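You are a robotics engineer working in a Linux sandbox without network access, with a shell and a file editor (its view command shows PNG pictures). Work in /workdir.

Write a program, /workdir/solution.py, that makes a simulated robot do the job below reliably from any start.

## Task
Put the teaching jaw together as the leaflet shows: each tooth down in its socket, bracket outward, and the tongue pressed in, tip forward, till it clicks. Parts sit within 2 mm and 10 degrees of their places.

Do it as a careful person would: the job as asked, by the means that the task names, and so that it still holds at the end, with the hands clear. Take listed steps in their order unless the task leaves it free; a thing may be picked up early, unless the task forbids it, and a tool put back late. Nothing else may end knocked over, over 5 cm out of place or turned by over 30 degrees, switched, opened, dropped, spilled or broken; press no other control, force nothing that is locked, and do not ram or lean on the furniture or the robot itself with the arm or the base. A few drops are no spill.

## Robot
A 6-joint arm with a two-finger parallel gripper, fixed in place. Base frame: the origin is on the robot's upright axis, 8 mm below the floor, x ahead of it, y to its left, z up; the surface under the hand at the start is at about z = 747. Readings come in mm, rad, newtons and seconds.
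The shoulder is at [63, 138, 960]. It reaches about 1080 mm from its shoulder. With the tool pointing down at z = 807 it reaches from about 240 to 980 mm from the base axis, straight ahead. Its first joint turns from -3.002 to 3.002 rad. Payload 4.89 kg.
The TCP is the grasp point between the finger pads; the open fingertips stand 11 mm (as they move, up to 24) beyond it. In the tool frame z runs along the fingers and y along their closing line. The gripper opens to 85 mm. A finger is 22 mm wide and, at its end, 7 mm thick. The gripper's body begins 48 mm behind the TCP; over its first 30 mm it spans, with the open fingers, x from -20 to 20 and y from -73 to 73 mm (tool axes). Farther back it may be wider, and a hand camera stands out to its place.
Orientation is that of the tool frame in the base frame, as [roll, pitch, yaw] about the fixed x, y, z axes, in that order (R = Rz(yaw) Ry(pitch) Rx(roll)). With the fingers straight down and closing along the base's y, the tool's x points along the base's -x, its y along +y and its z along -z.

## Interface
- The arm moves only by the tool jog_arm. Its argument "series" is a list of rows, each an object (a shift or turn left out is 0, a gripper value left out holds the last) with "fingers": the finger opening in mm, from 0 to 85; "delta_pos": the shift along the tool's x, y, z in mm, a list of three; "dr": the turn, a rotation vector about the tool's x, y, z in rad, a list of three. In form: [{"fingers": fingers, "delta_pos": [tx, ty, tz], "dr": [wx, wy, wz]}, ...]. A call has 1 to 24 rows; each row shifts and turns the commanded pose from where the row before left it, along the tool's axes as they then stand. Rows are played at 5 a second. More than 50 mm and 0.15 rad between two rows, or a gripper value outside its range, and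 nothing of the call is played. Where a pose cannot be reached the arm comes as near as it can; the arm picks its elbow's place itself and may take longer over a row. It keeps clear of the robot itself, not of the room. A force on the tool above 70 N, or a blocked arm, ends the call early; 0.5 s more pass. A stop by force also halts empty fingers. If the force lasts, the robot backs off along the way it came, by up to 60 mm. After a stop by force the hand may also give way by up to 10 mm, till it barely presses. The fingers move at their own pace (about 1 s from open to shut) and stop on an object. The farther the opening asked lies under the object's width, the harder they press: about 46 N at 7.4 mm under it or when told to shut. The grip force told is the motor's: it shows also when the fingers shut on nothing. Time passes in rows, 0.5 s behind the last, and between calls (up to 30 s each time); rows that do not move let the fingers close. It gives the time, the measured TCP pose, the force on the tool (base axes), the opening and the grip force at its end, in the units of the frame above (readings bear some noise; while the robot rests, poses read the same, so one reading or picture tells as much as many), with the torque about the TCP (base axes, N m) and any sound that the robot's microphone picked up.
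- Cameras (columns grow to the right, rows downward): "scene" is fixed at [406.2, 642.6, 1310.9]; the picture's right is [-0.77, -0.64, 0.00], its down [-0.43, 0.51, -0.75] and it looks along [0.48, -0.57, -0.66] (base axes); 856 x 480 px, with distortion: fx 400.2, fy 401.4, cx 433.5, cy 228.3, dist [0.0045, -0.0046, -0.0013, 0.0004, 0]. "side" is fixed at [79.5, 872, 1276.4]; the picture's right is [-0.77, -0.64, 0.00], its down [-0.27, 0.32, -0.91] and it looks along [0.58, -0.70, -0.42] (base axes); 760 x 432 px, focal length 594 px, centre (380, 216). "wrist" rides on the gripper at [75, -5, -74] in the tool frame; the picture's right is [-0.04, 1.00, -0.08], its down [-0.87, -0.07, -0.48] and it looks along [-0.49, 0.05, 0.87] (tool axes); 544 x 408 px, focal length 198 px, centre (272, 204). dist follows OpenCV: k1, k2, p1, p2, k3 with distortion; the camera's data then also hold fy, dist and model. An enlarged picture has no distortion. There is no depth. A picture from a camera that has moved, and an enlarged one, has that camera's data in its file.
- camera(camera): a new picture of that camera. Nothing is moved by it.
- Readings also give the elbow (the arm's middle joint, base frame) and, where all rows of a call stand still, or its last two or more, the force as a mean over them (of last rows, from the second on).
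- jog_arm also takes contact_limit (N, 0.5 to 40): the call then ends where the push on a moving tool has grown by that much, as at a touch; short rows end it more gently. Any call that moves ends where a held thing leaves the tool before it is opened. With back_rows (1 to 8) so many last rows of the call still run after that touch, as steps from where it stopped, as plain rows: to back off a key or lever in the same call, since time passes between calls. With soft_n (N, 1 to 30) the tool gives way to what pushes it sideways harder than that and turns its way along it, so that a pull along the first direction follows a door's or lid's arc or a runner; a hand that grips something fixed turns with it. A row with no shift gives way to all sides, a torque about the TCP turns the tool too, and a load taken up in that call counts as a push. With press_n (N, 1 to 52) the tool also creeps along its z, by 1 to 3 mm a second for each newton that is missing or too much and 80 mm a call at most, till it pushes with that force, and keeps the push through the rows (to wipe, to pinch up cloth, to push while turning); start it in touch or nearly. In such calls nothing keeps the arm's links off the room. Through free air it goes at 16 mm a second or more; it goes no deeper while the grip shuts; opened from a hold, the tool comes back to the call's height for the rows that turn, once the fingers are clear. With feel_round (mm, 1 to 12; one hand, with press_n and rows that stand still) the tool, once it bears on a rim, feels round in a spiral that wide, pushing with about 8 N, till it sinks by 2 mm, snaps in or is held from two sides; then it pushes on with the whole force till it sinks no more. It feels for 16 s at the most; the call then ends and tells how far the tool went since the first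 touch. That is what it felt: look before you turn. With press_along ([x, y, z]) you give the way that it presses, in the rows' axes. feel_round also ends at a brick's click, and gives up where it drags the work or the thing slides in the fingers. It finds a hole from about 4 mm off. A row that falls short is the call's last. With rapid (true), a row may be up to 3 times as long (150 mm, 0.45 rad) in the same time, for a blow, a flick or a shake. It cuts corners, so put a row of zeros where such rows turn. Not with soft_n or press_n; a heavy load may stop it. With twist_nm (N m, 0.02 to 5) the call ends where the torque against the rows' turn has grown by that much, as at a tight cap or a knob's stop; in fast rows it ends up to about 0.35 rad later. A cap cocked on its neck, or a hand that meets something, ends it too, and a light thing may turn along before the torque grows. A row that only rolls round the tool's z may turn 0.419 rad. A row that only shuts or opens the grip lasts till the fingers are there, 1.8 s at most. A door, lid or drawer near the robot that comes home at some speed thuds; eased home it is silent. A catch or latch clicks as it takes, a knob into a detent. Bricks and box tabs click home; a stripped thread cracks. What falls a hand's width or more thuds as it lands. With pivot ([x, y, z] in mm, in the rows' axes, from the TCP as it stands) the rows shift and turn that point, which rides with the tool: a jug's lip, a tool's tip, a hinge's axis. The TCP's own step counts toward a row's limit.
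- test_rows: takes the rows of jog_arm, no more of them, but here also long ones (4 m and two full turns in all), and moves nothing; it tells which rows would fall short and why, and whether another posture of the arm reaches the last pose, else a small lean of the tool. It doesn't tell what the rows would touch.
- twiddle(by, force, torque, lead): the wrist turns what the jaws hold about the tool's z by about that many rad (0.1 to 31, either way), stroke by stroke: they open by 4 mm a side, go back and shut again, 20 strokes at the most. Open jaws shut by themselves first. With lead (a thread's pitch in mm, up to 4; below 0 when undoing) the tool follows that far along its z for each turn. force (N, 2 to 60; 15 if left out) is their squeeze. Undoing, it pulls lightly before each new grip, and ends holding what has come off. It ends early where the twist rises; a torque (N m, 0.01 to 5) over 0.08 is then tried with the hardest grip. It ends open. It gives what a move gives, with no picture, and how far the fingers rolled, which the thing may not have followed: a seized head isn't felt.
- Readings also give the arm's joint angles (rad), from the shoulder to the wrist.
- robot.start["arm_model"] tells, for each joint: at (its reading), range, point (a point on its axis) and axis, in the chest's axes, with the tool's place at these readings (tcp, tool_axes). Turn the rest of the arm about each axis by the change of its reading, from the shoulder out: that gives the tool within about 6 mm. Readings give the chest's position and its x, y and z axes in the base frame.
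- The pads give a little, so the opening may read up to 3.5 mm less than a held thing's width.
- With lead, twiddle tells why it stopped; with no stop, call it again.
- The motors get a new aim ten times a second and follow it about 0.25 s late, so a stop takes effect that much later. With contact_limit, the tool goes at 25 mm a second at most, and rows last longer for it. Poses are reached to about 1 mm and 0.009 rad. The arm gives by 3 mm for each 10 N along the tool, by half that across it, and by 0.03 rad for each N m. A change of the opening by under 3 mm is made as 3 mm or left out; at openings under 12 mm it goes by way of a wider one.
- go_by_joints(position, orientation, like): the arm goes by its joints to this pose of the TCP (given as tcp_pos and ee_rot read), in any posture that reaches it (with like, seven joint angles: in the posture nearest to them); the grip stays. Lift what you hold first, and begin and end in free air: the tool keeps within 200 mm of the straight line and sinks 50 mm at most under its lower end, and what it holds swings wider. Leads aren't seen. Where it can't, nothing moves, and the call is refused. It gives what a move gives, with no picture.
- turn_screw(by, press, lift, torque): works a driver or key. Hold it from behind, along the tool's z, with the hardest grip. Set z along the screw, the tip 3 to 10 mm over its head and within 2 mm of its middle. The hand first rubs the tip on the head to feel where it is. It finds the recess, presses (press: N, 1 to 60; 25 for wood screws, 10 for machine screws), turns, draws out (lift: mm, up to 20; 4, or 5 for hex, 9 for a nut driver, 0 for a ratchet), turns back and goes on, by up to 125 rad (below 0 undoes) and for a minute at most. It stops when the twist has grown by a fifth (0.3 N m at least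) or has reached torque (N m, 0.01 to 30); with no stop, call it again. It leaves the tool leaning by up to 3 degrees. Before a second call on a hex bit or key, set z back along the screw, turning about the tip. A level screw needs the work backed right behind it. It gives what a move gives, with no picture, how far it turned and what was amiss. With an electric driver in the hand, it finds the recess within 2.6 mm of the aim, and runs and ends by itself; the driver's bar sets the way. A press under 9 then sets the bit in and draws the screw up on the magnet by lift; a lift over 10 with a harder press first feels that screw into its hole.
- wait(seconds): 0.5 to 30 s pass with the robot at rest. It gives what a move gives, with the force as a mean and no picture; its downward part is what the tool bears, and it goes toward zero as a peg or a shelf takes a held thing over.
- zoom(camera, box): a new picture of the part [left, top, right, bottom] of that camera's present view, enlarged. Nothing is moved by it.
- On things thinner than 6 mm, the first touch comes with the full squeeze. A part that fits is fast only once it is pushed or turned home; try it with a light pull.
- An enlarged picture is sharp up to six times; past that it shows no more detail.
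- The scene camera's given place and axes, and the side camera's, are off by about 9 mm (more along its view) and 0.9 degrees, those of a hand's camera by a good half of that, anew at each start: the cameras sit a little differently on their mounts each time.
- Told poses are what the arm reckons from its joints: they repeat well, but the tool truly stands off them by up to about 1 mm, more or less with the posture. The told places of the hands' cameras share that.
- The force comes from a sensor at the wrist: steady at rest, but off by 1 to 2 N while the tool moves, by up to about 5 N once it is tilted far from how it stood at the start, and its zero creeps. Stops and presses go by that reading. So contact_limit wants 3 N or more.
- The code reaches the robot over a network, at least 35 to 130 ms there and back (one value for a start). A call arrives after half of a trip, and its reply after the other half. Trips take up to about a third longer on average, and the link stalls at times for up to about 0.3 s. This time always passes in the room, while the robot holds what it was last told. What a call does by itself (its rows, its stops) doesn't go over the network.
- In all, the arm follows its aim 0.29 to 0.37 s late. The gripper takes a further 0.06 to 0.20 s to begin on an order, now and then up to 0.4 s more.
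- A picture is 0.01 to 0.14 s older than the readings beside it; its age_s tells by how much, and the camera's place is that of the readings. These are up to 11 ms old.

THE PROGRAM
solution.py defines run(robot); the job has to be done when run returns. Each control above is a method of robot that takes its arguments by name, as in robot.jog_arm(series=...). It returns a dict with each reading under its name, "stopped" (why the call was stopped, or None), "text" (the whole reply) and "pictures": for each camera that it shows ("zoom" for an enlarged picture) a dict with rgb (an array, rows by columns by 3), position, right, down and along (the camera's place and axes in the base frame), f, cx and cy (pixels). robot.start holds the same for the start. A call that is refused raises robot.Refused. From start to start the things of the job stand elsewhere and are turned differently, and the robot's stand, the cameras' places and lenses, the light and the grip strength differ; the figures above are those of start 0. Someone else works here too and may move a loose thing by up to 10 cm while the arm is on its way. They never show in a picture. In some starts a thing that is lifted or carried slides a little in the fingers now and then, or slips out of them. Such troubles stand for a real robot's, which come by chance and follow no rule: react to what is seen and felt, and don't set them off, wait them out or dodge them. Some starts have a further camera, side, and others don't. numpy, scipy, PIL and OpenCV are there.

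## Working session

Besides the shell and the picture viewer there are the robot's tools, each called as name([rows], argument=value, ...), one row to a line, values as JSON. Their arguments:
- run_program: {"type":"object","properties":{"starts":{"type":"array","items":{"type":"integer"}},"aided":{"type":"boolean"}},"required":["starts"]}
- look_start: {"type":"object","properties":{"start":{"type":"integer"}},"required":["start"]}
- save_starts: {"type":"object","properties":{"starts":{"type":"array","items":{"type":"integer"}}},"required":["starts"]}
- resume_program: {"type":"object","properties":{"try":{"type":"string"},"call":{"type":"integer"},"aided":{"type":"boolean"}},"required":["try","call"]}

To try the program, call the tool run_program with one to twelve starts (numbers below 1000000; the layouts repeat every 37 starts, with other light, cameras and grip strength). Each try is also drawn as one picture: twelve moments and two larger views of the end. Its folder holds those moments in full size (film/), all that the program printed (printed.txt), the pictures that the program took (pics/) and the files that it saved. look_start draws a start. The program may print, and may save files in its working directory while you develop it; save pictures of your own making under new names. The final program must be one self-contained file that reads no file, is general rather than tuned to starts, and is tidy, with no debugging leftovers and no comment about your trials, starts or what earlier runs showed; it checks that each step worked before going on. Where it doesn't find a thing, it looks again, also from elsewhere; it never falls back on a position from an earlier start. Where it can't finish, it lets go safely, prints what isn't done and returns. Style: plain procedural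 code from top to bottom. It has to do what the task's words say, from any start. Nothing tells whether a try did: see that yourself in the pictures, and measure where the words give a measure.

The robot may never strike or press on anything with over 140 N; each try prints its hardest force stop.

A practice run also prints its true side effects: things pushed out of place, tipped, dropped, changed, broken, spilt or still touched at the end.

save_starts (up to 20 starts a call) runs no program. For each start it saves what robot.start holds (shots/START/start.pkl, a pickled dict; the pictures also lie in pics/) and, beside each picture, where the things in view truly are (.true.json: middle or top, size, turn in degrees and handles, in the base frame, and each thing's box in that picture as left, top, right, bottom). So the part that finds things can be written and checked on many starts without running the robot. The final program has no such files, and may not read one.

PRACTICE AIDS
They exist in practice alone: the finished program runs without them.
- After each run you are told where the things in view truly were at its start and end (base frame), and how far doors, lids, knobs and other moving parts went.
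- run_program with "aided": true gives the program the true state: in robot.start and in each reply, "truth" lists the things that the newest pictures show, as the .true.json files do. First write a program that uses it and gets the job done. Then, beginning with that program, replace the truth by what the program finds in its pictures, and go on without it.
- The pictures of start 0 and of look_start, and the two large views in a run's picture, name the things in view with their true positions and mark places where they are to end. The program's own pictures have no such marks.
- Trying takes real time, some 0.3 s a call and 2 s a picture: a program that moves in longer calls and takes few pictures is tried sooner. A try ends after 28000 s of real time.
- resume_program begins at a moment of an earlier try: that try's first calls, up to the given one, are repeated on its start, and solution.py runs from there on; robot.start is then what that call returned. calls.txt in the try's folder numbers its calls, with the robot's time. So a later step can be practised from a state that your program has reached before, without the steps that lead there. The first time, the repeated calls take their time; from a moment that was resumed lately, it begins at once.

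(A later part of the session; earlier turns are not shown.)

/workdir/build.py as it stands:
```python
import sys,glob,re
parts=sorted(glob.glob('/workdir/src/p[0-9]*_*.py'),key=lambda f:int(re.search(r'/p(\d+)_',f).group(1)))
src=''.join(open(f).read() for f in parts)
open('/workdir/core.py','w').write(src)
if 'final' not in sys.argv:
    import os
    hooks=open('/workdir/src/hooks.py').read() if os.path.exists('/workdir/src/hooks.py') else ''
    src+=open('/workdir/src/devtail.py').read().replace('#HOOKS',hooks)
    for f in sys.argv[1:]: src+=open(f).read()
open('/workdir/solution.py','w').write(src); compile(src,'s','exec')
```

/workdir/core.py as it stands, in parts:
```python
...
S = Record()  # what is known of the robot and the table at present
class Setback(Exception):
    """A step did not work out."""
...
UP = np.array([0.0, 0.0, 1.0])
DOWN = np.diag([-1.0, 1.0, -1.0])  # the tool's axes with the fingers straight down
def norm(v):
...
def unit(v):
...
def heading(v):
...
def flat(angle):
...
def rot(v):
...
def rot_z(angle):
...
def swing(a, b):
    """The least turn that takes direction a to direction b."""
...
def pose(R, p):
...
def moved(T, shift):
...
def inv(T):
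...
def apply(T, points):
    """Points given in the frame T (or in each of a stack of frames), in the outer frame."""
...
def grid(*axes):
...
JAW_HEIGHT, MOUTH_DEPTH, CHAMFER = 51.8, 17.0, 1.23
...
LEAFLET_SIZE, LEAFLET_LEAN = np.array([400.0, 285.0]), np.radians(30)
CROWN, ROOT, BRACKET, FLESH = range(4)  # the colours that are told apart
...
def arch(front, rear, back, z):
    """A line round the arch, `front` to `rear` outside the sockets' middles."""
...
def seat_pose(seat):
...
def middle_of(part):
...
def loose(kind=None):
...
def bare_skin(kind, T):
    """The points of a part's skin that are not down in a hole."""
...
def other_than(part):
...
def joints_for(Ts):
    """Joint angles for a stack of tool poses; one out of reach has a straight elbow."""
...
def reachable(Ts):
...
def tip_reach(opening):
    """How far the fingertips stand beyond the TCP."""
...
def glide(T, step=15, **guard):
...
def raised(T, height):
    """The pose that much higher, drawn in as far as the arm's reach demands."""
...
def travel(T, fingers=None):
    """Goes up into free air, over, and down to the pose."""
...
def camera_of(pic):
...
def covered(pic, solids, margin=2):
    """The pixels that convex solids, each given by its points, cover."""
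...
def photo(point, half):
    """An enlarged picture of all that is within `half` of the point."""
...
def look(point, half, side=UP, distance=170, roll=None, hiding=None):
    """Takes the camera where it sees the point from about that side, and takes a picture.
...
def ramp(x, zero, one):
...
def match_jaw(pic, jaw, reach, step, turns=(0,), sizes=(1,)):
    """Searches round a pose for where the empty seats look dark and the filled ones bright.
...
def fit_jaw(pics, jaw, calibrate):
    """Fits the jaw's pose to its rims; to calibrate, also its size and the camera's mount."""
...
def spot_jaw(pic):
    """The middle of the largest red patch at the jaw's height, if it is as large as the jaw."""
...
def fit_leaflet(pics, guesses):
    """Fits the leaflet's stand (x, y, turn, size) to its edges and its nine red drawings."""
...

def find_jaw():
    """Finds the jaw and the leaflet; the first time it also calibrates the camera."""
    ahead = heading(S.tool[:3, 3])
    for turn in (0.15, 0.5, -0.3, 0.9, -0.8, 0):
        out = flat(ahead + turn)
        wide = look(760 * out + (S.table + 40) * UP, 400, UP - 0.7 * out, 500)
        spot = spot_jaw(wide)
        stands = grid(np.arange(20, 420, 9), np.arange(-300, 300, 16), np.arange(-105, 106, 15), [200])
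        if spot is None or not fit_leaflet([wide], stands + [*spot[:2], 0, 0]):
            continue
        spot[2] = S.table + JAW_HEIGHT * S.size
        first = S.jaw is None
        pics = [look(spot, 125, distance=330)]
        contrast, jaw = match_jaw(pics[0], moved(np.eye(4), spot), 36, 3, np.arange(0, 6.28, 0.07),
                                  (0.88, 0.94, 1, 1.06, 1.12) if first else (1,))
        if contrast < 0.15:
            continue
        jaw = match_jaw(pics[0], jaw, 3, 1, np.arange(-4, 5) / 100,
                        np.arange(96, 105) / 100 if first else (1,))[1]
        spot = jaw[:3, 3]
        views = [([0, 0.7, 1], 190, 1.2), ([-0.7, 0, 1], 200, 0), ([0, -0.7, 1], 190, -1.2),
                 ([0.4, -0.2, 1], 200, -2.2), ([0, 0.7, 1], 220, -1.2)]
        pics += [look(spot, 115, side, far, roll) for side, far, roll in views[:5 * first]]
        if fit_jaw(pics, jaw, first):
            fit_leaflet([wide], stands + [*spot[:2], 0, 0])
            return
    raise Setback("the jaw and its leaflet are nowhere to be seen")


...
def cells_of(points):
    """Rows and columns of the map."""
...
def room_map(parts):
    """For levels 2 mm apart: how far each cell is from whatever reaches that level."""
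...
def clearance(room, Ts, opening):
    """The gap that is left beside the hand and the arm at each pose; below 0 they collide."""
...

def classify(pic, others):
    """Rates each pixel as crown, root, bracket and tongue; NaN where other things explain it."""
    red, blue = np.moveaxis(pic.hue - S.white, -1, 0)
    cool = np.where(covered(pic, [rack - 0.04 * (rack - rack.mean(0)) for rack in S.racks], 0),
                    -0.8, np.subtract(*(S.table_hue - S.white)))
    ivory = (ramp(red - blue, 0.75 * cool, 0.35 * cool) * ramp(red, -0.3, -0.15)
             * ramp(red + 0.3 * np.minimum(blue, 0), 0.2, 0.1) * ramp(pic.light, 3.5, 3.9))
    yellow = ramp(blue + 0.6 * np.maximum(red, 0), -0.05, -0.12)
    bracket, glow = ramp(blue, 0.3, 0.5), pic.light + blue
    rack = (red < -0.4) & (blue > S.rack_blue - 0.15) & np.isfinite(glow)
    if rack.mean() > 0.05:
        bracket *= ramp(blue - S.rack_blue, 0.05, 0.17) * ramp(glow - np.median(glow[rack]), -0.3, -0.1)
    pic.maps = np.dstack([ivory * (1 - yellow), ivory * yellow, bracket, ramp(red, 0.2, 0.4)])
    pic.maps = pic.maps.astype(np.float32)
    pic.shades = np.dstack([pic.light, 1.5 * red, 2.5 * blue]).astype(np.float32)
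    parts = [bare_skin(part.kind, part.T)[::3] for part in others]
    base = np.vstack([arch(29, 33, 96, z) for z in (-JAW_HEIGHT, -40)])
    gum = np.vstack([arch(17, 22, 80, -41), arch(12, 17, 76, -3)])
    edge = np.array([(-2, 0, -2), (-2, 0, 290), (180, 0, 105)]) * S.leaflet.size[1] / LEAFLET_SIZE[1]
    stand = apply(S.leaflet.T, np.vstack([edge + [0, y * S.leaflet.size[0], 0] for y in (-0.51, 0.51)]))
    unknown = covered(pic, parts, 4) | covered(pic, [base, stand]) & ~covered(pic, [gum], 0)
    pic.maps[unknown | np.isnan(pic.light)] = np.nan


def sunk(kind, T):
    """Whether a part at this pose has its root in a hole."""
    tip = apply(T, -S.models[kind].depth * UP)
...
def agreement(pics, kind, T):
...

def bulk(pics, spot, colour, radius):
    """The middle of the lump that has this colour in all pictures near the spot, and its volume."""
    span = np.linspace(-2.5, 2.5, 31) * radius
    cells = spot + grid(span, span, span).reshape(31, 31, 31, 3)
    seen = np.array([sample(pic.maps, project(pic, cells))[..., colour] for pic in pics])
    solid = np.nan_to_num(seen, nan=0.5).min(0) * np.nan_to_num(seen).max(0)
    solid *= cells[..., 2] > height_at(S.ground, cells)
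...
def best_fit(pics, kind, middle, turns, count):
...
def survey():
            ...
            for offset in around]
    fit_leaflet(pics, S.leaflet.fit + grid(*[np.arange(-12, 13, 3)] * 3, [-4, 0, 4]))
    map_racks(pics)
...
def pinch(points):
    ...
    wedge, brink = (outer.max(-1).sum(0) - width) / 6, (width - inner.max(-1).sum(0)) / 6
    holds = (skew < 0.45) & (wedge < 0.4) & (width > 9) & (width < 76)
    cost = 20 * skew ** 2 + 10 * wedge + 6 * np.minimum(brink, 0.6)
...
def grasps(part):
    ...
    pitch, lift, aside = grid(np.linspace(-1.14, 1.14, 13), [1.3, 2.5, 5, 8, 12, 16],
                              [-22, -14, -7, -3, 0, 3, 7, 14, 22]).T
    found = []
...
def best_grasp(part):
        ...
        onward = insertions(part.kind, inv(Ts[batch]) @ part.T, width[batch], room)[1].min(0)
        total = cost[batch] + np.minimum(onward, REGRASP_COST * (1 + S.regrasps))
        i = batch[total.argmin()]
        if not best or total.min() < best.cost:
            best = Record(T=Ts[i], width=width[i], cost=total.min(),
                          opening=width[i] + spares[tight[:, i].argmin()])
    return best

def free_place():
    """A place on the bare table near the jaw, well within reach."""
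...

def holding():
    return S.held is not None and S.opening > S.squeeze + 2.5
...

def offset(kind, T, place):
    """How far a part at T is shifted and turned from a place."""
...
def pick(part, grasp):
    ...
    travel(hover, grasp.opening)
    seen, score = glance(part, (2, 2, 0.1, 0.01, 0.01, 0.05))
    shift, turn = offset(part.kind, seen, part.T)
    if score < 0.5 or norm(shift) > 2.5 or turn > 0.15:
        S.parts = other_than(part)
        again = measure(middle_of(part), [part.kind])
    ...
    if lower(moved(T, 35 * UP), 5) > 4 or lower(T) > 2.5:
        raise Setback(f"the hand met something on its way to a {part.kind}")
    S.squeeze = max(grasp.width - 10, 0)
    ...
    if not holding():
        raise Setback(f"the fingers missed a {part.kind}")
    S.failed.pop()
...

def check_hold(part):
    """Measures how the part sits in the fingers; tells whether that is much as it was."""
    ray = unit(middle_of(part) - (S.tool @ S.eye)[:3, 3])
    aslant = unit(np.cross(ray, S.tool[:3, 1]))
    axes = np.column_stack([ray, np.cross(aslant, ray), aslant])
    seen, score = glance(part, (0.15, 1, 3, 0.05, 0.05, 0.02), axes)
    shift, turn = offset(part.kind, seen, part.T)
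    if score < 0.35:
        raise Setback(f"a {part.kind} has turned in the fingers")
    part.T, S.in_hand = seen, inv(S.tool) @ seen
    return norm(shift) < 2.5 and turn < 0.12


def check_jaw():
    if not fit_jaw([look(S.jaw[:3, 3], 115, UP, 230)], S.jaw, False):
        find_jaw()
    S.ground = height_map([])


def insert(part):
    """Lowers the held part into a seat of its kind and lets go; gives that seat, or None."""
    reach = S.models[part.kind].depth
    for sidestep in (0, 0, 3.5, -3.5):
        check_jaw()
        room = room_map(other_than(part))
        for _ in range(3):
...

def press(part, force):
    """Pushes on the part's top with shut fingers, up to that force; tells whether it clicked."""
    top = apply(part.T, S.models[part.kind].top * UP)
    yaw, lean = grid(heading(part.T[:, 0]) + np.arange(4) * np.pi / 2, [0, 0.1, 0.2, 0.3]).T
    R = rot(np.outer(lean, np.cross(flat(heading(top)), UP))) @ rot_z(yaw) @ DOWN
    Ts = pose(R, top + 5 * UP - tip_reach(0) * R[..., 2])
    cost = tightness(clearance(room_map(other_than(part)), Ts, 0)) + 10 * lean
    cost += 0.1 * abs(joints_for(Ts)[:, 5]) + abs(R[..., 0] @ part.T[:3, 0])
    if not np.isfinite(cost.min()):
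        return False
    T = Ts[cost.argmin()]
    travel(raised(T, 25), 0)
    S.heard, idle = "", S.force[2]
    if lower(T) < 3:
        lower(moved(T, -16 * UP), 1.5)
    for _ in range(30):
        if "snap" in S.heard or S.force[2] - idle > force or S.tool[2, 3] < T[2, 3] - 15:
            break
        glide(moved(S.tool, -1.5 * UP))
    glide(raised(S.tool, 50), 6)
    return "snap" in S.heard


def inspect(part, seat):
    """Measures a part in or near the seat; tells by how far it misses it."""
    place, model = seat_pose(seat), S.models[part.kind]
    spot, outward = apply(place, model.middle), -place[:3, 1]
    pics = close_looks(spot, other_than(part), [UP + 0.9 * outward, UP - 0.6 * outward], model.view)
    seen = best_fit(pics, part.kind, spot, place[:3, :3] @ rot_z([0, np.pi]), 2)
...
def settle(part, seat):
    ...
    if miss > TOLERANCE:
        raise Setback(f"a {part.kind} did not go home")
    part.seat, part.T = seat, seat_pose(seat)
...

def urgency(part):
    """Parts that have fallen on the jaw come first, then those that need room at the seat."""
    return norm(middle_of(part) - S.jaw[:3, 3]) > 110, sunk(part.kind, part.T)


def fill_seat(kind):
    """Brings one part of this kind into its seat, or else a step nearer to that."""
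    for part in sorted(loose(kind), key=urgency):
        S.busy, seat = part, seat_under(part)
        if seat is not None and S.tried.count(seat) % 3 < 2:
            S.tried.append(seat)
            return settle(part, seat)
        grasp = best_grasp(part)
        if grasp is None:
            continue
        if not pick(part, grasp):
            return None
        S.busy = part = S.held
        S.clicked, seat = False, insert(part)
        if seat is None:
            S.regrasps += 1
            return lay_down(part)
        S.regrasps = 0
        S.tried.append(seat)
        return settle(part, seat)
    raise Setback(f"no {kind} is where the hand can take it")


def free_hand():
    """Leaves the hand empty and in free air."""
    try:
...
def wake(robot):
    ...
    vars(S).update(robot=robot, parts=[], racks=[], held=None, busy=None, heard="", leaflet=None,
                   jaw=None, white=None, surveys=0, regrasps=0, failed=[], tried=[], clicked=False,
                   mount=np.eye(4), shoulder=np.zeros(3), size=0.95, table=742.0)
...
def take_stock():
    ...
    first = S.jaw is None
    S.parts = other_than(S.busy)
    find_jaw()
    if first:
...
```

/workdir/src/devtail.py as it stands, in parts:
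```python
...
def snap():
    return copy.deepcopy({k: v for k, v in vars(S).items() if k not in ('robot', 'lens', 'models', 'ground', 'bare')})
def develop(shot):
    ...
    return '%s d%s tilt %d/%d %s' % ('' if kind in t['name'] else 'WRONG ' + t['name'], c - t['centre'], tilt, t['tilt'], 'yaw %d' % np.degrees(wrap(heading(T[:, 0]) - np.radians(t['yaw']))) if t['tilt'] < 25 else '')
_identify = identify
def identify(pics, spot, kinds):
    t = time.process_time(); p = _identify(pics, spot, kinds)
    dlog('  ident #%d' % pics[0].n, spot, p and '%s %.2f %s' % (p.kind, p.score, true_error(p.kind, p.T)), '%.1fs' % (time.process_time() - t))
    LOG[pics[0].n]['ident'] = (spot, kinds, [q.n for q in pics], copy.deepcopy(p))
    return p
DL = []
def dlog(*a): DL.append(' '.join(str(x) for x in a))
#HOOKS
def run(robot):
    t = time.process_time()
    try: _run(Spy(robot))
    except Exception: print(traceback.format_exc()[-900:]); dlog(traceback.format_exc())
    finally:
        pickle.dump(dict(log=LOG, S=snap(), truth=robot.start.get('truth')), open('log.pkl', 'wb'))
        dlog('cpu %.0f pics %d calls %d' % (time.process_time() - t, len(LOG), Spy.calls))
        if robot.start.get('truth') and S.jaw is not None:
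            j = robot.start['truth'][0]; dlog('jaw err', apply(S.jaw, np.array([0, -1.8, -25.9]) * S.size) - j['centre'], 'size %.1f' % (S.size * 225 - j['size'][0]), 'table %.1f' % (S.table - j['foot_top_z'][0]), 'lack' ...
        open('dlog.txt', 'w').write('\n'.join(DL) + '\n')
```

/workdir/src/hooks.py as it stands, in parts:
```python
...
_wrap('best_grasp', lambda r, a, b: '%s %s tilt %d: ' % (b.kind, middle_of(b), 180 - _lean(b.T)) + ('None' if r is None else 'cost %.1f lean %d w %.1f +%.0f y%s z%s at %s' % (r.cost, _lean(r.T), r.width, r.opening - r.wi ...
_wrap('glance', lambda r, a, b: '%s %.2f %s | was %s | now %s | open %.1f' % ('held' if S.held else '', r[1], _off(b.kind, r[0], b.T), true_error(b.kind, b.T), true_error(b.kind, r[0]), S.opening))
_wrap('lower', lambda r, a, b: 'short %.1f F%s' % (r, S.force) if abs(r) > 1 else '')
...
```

View /workdir/tmp/a.png

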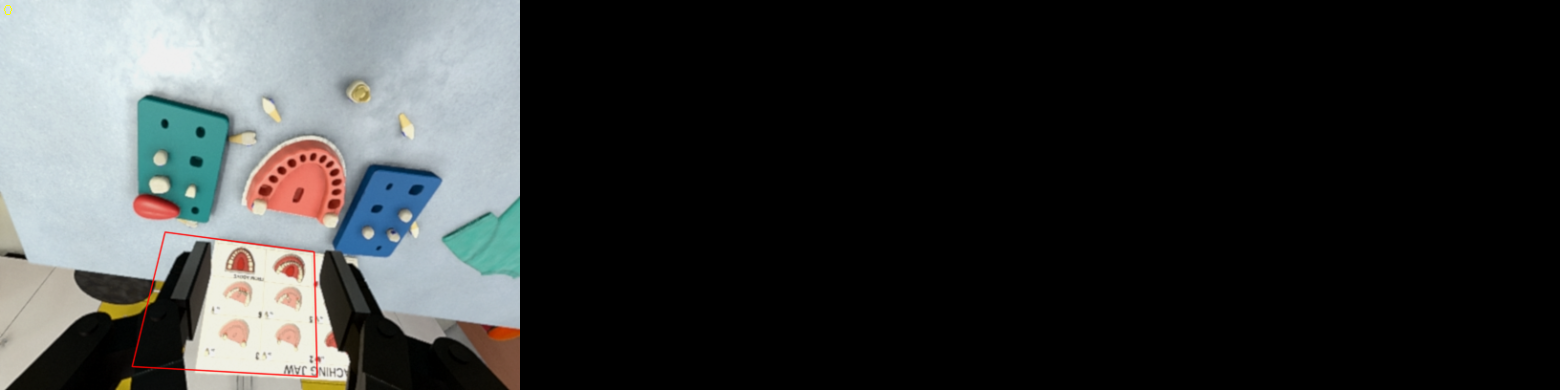

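```bash
cd /workdir && python3 - <<'E'
from ed import *
func('find_jaw','''
def find_jaw():
    """Finds the jaw and the leaflet; the first time it also calibrates the camera."""
    first, ahead = S.jaw is None, heading(S.tool[:3, 3])
    stands = grid(np.arange(20, 420, 9), np.arange(-300, 300, 16), np.arange(-105, 106, 15), [200])
    for turn in (0.15, 0.5, -0.3, 0.9, -0.8, 0):
        out = flat(ahead + turn)
        spot = spot_jaw(look(760 * out + (S.table + 40) * UP, 400, UP - 0.7 * out, 500))
        if spot is None:
            continue
        S.fronts = [look(spot + [220, 0, 40], 330, [-0.9, 0, 1], 520, roll) for roll in (-1.3, 1.3)]
        if not fit_leaflet(S.fronts, stands + [*spot[:2], 0, 0]):
            continue
        spot[2] = S.table + JAW_HEIGHT * S.size
        pics = [look(spot, 125, distance=330)]
        contrast, jaw = match_jaw(pics[0], moved(np.eye(4), spot), 36, 3, np.arange(0, 6.28, 0.07),
                                  (0.88, 0.94, 1, 1.06, 1.12) if first else (1,))
        if contrast < 0.15:
            continue
        jaw = match_jaw(pics[0], jaw, 3, 1, np.arange(-4, 5) / 100,
                        np.arange(96, 105) / 100 if first else (1,))[1]
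        views = [([0, 0.7, 1], 190, 1.2), ([-0.7, 0, 1], 200, 0), ([0, -0.7, 1], 190, -1.2),
                 ([0.4, -0.2, 1], 200, -2.2), ([0, 0.7, 1], 220, -1.2)]
        pics += [look(jaw[:3, 3], 115, *view) for view in views[:5 * first]]
        if fit_jaw(pics, jaw, first):
            return
    raise Setback("the jaw and its leaflet are nowhere to be seen")
''')
sub("    fit_leaflet(pics, S.leaflet.fit + grid(*[np.arange(-12, 13, 3)] * 3, [-4, 0, 4]))","    fit_leaflet(S.fronts + pics, S.leaflet.fit + grid(*[np.arange(-18, 19, 3)] * 3, [-8, 0, 8]))")
sub('''def bulk(pics, spot, colour, radius):
    """The middle of the lump that has this colour in all pictures near the spot, and its volume."""''','''def bulk(pics, spot, colours, radius):
    """The middle and volume of the lump near the spot that has these colours in all pictures."""''')
sub("[..., colour] for pic in pics])\n    solid","[..., colours].sum(-1) for pic in pics])\n    solid")
func('identify','''
def identify(pics, spot, kinds):
    """Which of these kinds of part is at the spot, and how it lies; None if none is."""
    tongue = kinds == ["tongue"]
    whole, volume = bulk(pics, spot, [FLESH], 50) if tongue else bulk(pics, spot, [CROWN, ROOT], 20)
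    if volume < 500:
        return None
    crown, axes = whole, [UP]
    if not tongue:
        crown, (root, volume) = bulk(pics, whole, [CROWN], 20)[0], bulk(pics, whole, [ROOT], 18)
        axes += [unit(crown - root)] * int(volume > 150)
    rolls = rot_z(np.arange(12) * np.pi / 6)
    tried = []
    for middle, axes in ((crown, axes), (whole, unit(grid(*[[-1, 0.01, 1]] * 3)))):
        turns = np.vstack([swing(UP, axis) @ rolls for axis in axes])
        found = sorted((best_fit(pics, kind, middle, turns, 1 + min(len(axes), 6))
                        for kind in kinds), key=lambda part: -part.score)
        tried += found + [best_fit(pics, part.kind, middle_of(part), part.T[:3, :3] @ rolls, 3)
                          for part in found[:2]]
        best = max(tried, key=lambda part: part.score)
        if best.score > (0.88 if tongue else 0.7):
            break
    return best if best.score > max(0.66 - 0.04 * S.surveys, 0.52) else None
''')
# classify: split the colour rating from the masking
func('classify','''
def classify(pic, others):
    """Rates each pixel as crown, root, bracket and tongue; NaN where other things explain it."""
    red, blue = np.moveaxis(pic.hue - S.white, -1, 0)
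    cool = np.where(covered(pic, [rack - 0.04 * (rack - rack.mean(0)) for rack in S.racks], 0),
                    -0.8, np.subtract(*(S.table_hue - S.white)))
    ivory = (ramp(red - blue, 0.75 * cool, 0.35 * cool) * ramp(red, -0.3, -0.15)
             * ramp(red + 0.3 * np.minimum(blue, 0), 0.2, 0.1) * ramp(pic.light, 3.5, 3.9))
    yellow = ramp(blue + 0.6 * np.maximum(red, 0), -0.05, -0.12)
    bracket, glow = ramp(blue, 0.3, 0.5), pic.light + blue
    rack = (red < -0.4) & (blue > S.rack_blue - 0.15) & np.isfinite(glow)
    if rack.mean() > 0.05:
        bracket *= ramp(blue - S.rack_blue, 0.05, 0.17) * ramp(glow - np.median(glow[rack]), -0.3, -0.1)
    pic.maps = np.dstack([ivory * (1 - yellow), ivory * yellow, bracket, ramp(red, 0.2, 0.4)])
    pic.maps = pic.maps.astype(np.float32)
    pic.shades = np.dstack([pic.light, 1.5 * red, 2.5 * blue]).astype(np.float32)
    unknown = np.isnan(pic.light)
    if not S.held:
        parts = [bare_skin(part.kind, part.T)[::3] for part in others]
        base = np.vstack([arch(29, 33, 96, z) for z in (-JAW_HEIGHT, -40)])
        gum = np.vstack([arch(17, 22, 80, -41), arch(12, 17, 76, -3)])
        edge = np.array([(-2, 0, -2), (-2, 0, 290), (180, 0, 105)]) * S.leaflet.size[1] / LEAFLET_SIZE[1]
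        stand = apply(S.leaflet.T, np.vstack([edge + [0, y * S.leaflet.size[0], 0] for y in (-0.51, 0.51)]))
        unknown |= covered(pic, parts, 4) | covered(pic, [base, stand]) & ~covered(pic, [gum], 0)
    pic.maps[unknown] = np.nan
''')
func('glance','')
sub('''    seen, score = glance(part, (2, 2, 0.1, 0.01, 0.01, 0.05))
    shift, turn = offset(part.kind, seen, part.T)
    if score < 0.5 or norm(shift) > 2.5 or turn > 0.15:
''','''    pic = glance(part)
    seen = fit([pic], part.kind, part.T, (2, 2, 0.1, 0.01, 0.01, 0.05))
    shift, turn = offset(part.kind, seen, part.T)
    if agreement([pic], part.kind, seen) < 0.5 or norm(shift) > 2.5 or turn > 0.15:
''')
sub('''def offset(kind, T, place):''','''def glance(part):
    pic = photo(middle_of(part), S.models[part.kind].view)
    classify(pic, other_than(part))
    return pic


def offset(kind, T, place):''')
func('check_hold','''
def check_hold(part):
    """Measures how the part sits in the fingers; tells whether that is much as it was.

    A crown lies in the fingers' shadow, so a tooth is measured by its root.
    """
    pic, model = glance(part), S.models[part.kind]
    if ROOT in model.pieces:
        red, blue = np.moveaxis(pic.hue - S.white, -1, 0)
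        root = ramp(blue, -0.1, -0.2) * ramp(red + blue, 0.4, 0.25) + 0 * pic.light
        pic.maps[..., ROOT], pic.maps[..., CROWN] = root, 1 - root
        near_root = apply(part.T, np.vstack([model.pieces[ROOT] + d for d in grid(*[[-8, 8]] * 3)]))
        pic.maps[~covered(pic, [near_root])] = pic.maps[..., BRACKET] = np.nan
    ray = unit(middle_of(part) - camera_of(pic)[:3, 3])
    aslant = unit(np.cross(ray, S.tool[:3, 1]))
    axes = np.column_stack([ray, np.cross(aslant, ray), aslant])
    seen = fit([pic], part.kind, part.T, (0.1, 0.2, 0.6, 0.02, 0.02, 0.005), axes)
    shift, turn = offset(part.kind, seen, part.T)
    part.T, S.in_hand = seen, inv(S.tool) @ seen
    return norm(shift) < 2.5 and turn < 0.12
''')
func('check_jaw','''
def check_jaw():
    if S.jaw is None or not fit_jaw([look(S.jaw[:3, 3], 115, UP, 230)], S.jaw, False):
        find_jaw()


def jaw_unmoved(seat):
    """Whether the sockets round the seat show where they were, past the held part."""
    pic = photo(seat_pose(seat)[:3, 3], 90)
    pic.light[covered(pic, [apply(S.held.T, S.models[S.held.kind].skin)])] = np.nan
    return match_jaw(pic, S.jaw, 2, 1)[0] > 0.1
''')
func('insert','''
def hover_over_seat(part):
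    """Holds the part over the seat with most room; gives the seat and the height to let go at."""
    room = room_map(other_than(part))
    for _ in range(4):
        options, costs = insertions(part.kind, S.in_hand[None], S.opening + 1.5, room)
        if not np.isfinite(costs.min()):
            break
        seat, height = options[costs.argmin()]
        travel(raised(seat_pose(seat) @ inv(S.in_hand), 72))
        if check_hold(part):
            return seat, height
    return None, None


def insert(part):
    """Lowers the held part into a seat of its kind and lets go; gives that seat, or None."""
    depth = S.models[part.kind].depth
    for sidestep in (0, 4, -4):
        seat, height = hover_over_seat(part)
        if seat is not None and (sidestep > 0 or not jaw_unmoved(seat)):
            check_jaw()
            seat, height = hover_over_seat(part)
        if seat is None:
            break
        T = seat_pose(seat) @ inv(S.in_hand)
        T = moved(T, sidestep * np.cross(T[:3, 1], UP))
        glide(raised(T, 68))
        if lower(moved(T, (depth + 8) * UP), 5) < 3:
            if height + lower(moved(T, height * UP), 2.5) < depth - 4:
                let_go()
                return seat
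        glide(raised(S.tool, 40), 8)
    return None
''')
func('press','''
def press(part, force):
    """Pushes on the part's top with shut fingers, up to that force; tells whether it clicked."""
    Ts, cost = touches(apply(part.T, S.models[part.kind].top * UP), room_map(other_than(part)))
    if not np.isfinite(cost.min()):
        return False
    T = Ts[np.argmin(cost + abs(Ts[:, :3, 0] @ part.T[:3, 0]))]
    travel(raised(T, 25), 0)
    S.heard, idle = "", S.force[2]
    feel_down(T)
    for _ in range(30):
        if "snap" in S.heard or S.force[2] - idle > force or S.tool[2, 3] < T[2, 3] - 10:
            break
        glide(moved(S.tool, -1.5 * UP))
    glide(raised(S.tool, 50), 6)
    return "snap" in S.heard


def drag(part):
    """Slides a part that cannot be grasped into the open, with shut fingers on its top."""
    T, shift = best_drag(part)
    travel(raised(T, 70), 0)
    feel_down(T)
    glide(moved(S.tool, shift), 4, contact_limit=18)
    glide(raised(S.tool, 45), 8)
    S.parts = other_than(part)
    measure(middle_of(part) + 0.7 * shift, [part.kind])
''')
sub('''def holding():''','''def feel_down(T):
    """Goes down gently till the fingers touch what is expected at the pose."""
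    if lower(moved(T, 5 * UP), 5) < 3:
        lower(moved(T, -11 * UP), 1.5)


def holding():''')
sub('''def free_place():''','''def touches(point, room):
    """Tool poses that set the shut fingertips on the point, and their costs."""
    yaw, lean = grid(np.arange(0, 6.2, 0.26), [0, 0.1, 0.2, 0.35, 0.5, 0.7, 0.9]).T
    R = rot(np.outer(lean, np.cross(flat(heading(point)), UP))) @ rot_z(yaw) @ DOWN
    Ts = pose(R, point - tip_reach(0) * R[..., 2])
    gap = np.where(reachable(moved(Ts, 30 * UP)), clearance(room, Ts, 0), -1)
    return Ts, tightness(gap) + 10 * lean + 0.1 * abs(joints_for(Ts)[:, 5])


def best_drag(part):
    """Where to set the fingertips on a lying part, and the shift that gives it most room."""
    room, skin = room_map(other_than(part)), bare_skin(part.kind, part.T)
    Ts, cost = touches(skin[skin[:, 2] > skin[:, 2].max() - 1].mean(0), room)
    level = ((skin[:, 2] - S.table) // 2 + 1).astype(int).clip(0, len(room) - 1)
    inward, best = flat(heading(S.shoulder - skin[0])), (np.inf,)
    for angle, length in grid(np.arange(0, 6.2, 0.2), [20, 45]):
        shift = length * flat(angle)
        gaps = room[(level, *cells_of(skin + np.linspace(0 * UP, shift, 8)[:, None]))] / 2
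        rubbing = (gaps == 0).mean(1).max()
        total = (cost + tightness(clearance(room, moved(Ts, shift), 0)) + 200 * rubbing
                 - np.minimum(gaps[-1], 30).mean() - min(gaps[-1].min(), 25) - 0.1 * shift @ inward)
        if total.min() < best[0]:
            best = (total.min(), Ts[total.argmin()], shift)
    if len(best) == 1:
        raise Setback(f"the hand cannot get at a loose {part.kind}")
    return best[1:]


def free_place():''')
sub("holds = (skew < 0.45) & (wedge < 0.4) & (width > 9) & (width < 76)","holds = (skew < 0.45) & (wedge < 0.4) & (brink < 1) & (width > 9) & (width < 76)")
sub("[-22, -14, -7, -3, 0, 3, 7, 14, 22]).T","[-30, -22, -14, -7, -3, 0, 3, 7, 14, 22, 30]).T")
sub("cost=total.min(),\n","cost=total.min(), risk=cost[i],\n")
func('urgency','''
def urgency(part):
    """Parts that have fallen on the jaw come first, then those that need room at the seat."""
    failures = sum(norm(T[:3, 3] - middle_of(part)) < 40 for T in S.failed)
    return failures // 3, norm(middle_of(part) - S.jaw[:3, 3]) > 110, sunk(part.kind, part.T)
''')
func('fill_seat','''
def fill_seat(kind):
    """Brings one part of this kind into its seat, or else a step nearer to that."""
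    if not loose(kind):
        raise Setback(f"no loose {kind} was found")
    S.busy = part = min(loose(kind), key=urgency)
    seat = seat_under(part)
    if seat is None or S.tried.count(seat) % 3 == 2:
        grasp = best_grasp(part)
        if not grasp or grasp.risk > 8 + 5 * S.detours and not sunk(kind, part.T):
            S.detours += 1
            S.failed.append(part.T)
            return drag(part)
        if not pick(part, grasp):
            return None
        S.busy = part = S.held
        S.clicked, seat = False, insert(part)
        if seat is None:
            S.detours += 1
            return lay_down(part)
    S.tried.append(seat)
    settle(part, seat)
    S.busy, S.detours = None, 0
    return check_jaw()
''')
sub("REGRASP_COST * (1 + S.regrasps)","REGRASP_COST * (1 + S.detours)")
sub("regrasps=0","detours=0")
sub("""    S.parts = other_than(S.busy)
    find_jaw()""","""    S.parts = other_than(S.busy)
    check_jaw()""")
sub('on its way to a {part.kind}','on its way to the {part.kind}')
sub('missed a {part.kind}','missed the {part.kind}')
sub('f"a {part.kind} did not go home"','f"the {part.kind} did not go home"')
s=open('src/hooks.py').read().split('\n')
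s=[l for l in s if not l.startswith("_wrap('glance'")]
s.append('''def _tip(kind, T):
    return true_error(kind, T)
_wrap('check_hold', lambda r, a, b: '%s | was %s | now %s | open %.1f' % (_off(b.kind, a[0].T, b.T), true_error(b.kind, b.T), true_error(b.kind, a[0].T), S.opening))
_wrap('jaw_unmoved', lambda r, a, b: '' if r else 'NO')
_wrap('best_drag', lambda r, a, b: 'lean %d shift %s' % (_lean(r[0]), r[1]))
''')
open('src/hooks.py','w').write('\n'.join(s))
s=open('src/devtail.py').read().replace("'ground', 'bare')","'ground', 'fronts')"); open('src/devtail.py','w').write(s)
E
python3 build.py && cat > k7.py <<'E'
from rp import *
import core
# replay check_hold and identify offline
def te(tr,kind,T):
    t,e=terr(tr,kind,T); return '%s tilt %d/%d'%(e.round(1),np.degrees(np.arccos(T[2,2].clip(-1,1))),t['tilt'])
for r in sys.argv[1:]:
    R=Run(r)
    for n,L in enumerate(R.log):
        if 'check_hold' in L['who']:
            R.state(n); p=R.pic(n); core.photo=lambda *a:p; part=S.held; T0=part.T.copy(); ok=check_hold(part); s,t=offset(part.kind,part.T,T0)
            tip=-S.models[part.kind].depth*UP
            print(r,n,part.kind[:5],ok,'tip',((apply(part.T,tip)-apply(T0,tip))@S.tool[:3,:3]).round(1),'%.0f'%np.degrees(t),'|',te(L['truth'],part.kind,T0),'|',te(L['truth'],part.kind,part.T))
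E
python3 k7.py 17_0 17_21 | head -36
python3 - <<'E'
import sys; sys.path.insert(0,'/workdir')
from rp import *
R=Run('17_21')
for n in (79,91,100):
    R.state(n); spot,kinds,ns,old=R.log[n]['ident']; ps=[R.pic(k) for k in ns]
    for p in ps: classify(p,S.parts)
    p=identify(ps,spot,kinds); print(p and (p.kind,p.score,p.T[:3,2],terr(R.log[n]['truth'],p.kind,p.T)[1]))
E
```

```text
17_0 60 small True tip [-0.5 -0.1 -1.1] 1 | [ 0.2 -0.  -2.2] tilt 0/9 | [ 1.2 -0.2 -1.2] tilt 1/9
17_0 61 small True tip [1.1 0.5 1.3] 1 | [ 3.6 -3.2 -0.1] tilt 0/9 | [ 2.2 -2.6 -1.4] tilt 0/9
17_0 63 small True tip [0.9 0.9 1.2] 2 | [ 3.2 -3.5 -0.5] tilt 0/10 | [ 2.  -2.8 -1.6] tilt 1/10
17_0 65 small True tip [0.8 0.7 1.1] 1 | [ 3.3 -3.1 -0.4] tilt 0/9 | [ 2.2 -2.5 -1.5] tilt 1/9
17_0 70 small True tip [-0.8 -0.5  0.1] 2 | [0.3 0.5 0.1] tilt 0/3 | [0.1 0.8 0.1] tilt 1/3
17_0 75 large True tip [ 0.3 -0.3  0.5] 1 | [ 0.   0.1 -0.2] tilt 0/3 | [-0.6 -0.  -0.6] tilt 0/3
17_0 80 large True tip [-3.   0.2 -0.5] 4 | [-1.7 -0.   0.7] tilt 0/4 | [-0.4  0.2  1.2] tilt 3/4
17_0 85 premo True tip [ 0.6 -0.5  0.2] 1 | [-0.4  0.5  0.9] tilt 0/1 | [-0.6  0.1  0.3] tilt 0/1
17_0 102 premo True tip [-0.3 -1.1 -0.1] 1 | [-0.4  0.4 -0.1] tilt 0/1 | [-0.7 -0.1  0.3] tilt 1/1
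17_0 117 premo True tip [ 0.4 -0.   0.1] 1 | [ 0.5 -0.2  0. ] tilt 0/2 | [ 0.3 -0.3 -0.2] tilt 0/2
17_0 135 premo True tip [ 0.4 -0.8  0.5] 1 | [-0.5  0.6  0.7] tilt 0/1 | [-0.7  0.1  0.1] tilt 0/1
17_0 150 premo True tip [1.1 0.4 1.1] 1 | [-0.9  1.  -0.6] tilt 0/1 | [-0.1  0.2 -0.3] tilt 1/1
17_0 155 premo True tip [ 0.6 -0.1  0.2] 0 | [ 0.   0.4 -0.2] tilt 0/1 | [ 0.2  0.6 -0.6] tilt 0/1
17_0 160 premo True tip [1.2 0.4 0.3] 1 | [0.3 0.4 0.3] tilt 0/1 | [ 0.7 -0.2 -0. ] tilt 1/1
17_0 165 premo True tip [-0.5  0.2 -0.1] 0 | [-0.2 -0.2 -0.8] tilt 0/1 | [-0.1  0.1 -0.6] tilt 0/1
17_0 170 canin True tip [-1.   1.   0.6] 3 | [ 0.2 -0.1  1.6] tilt 0/2 | [ 0.  -0.5  1. ] tilt 2/2
17_0 175 canin True tip [0.1 0.2 0.6] 1 | [-0.8 -0.1 -0.2] tilt 0/2 | [-0.4  0.2 -0.8] tilt 0/2
17_0 180 incis True tip [-0.  -0.5 -0.2] 1 | [-0.1  0.7  0.1] tilt 0/0 | [-0.4  0.6  0.2] tilt 0/0
17_0 203 incis True tip [ 0.2 -0.8  0.1] 1 | [0.1 0.3 0.8] tilt 0/1 | [-0.3  0.4  0.5] tilt 0/1
17_0 218 incis True tip [-0.2 -0.7 -0.3] 1 | [ 0.2  0.  -0.1] tilt 0/0 | [-0.2 -0.1  0.2] tilt 0/0
17_0 235 incis True tip [ 0.2 -0.3 -0.1] 0 | [-0.2 -0.2  0.3] tilt 0/1 | [-0.4 -0.2  0.2] tilt 0/1
17_0 252 incis True tip [ 0.2 -0.5 -0.3] 1 | [ 0.1 -0.6 -0.5] tilt 0/1 | [-0.2 -0.6 -0.5] tilt 0/1
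17_0 281 incis True tip [ 0.2 -0.4  0. ] 0 | [-0.7  0.4  0.5] tilt 0/1 | [-0.9  0.5  0.4] tilt 0/1
17_0 310 incis True tip [0.2 1.3 0.5] 2 | [-0.9  0.7  1.1] tilt 0/4 | [-0.5  0.8  0.7] tilt 2/4
17_0 339 incis True tip [-0.3 -0.5 -0.4] 1 | [-0.1  0.4 -0.6] tilt 0/1 | [-0.4  0.2 -0.1] tilt 0/1
17_0 366 incis True tip [ 0.5 -0.6  0.2] 1 | [-0.5 -0.3  0.2] tilt 0/0 | [-0.8 -0.1 -0.2] tilt 0/0
17_21 60 small True tip [ 2.1 -0.5  0.2] 3 | [ 1.1 -0.3 -0.4] tilt 0/3 | [ 0.3 -0.6 -0.5] tilt 2/3
17_21 65 small True tip [-0.4 -1.3  0. ] 2 | [ 1.  -0.8 -1. ] tilt 0/3 | [ 0.8 -0.2 -0.9] tilt 1/3
17_21 108 large True tip [0.7 0.2 0.6] 1 | [-0.2 -0.1 -1.5] tilt 0/4 | [ 0.5  0.1 -2.1] tilt 0/4
17_21 188 large True tip [-1.2  0.  -0.1] 2 | [ 1.  -0.5 -0.5] tilt 0/5 | [ 0.5 -0.4 -0.3] tilt 1/5
17_21 259 large True tip [1.7 0.4 1. ] 1 | [ 1.3 -1.1  0.6] tilt 0/3 | [ 0.1 -0.7 -0.4] tilt 0/3
17_21 370 large True tip [ 0.7 -0.5  0.4] 1 | [ 0.1 -0.8 -0.1] tilt 0/5 | [ 0.6 -0.7 -0.5] tilt 1/5
17_21 478 large True tip [2.4 0.4 0.5] 3 | [-0.4 -0.3  1. ] tilt 0/6 | [ 0.6 -0.8  0.6] tilt 2/6
17_21 586 large True tip [3.2 0.  0.8] 4 | [-1.5 -0.6 -0.2] tilt 0/6 | [ 0.1 -1.  -0.7] tilt 3/6
('large molar', np.float64(0.8630022099458419), array([-0.05,  0.02, -1.  ]), array([ 1.12, -0.31,  0.22]))
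('large molar', np.float64(0.8693360253430426), array([-0.05,  0.01, -1.  ]), array([ 1.09, -0.16,  0.43]))
('large molar', np.float64(0.8727713017195368), array([-0.04,  0.01, -1.  ]), array([ 0.96, -0.2 ,  0.56]))
```

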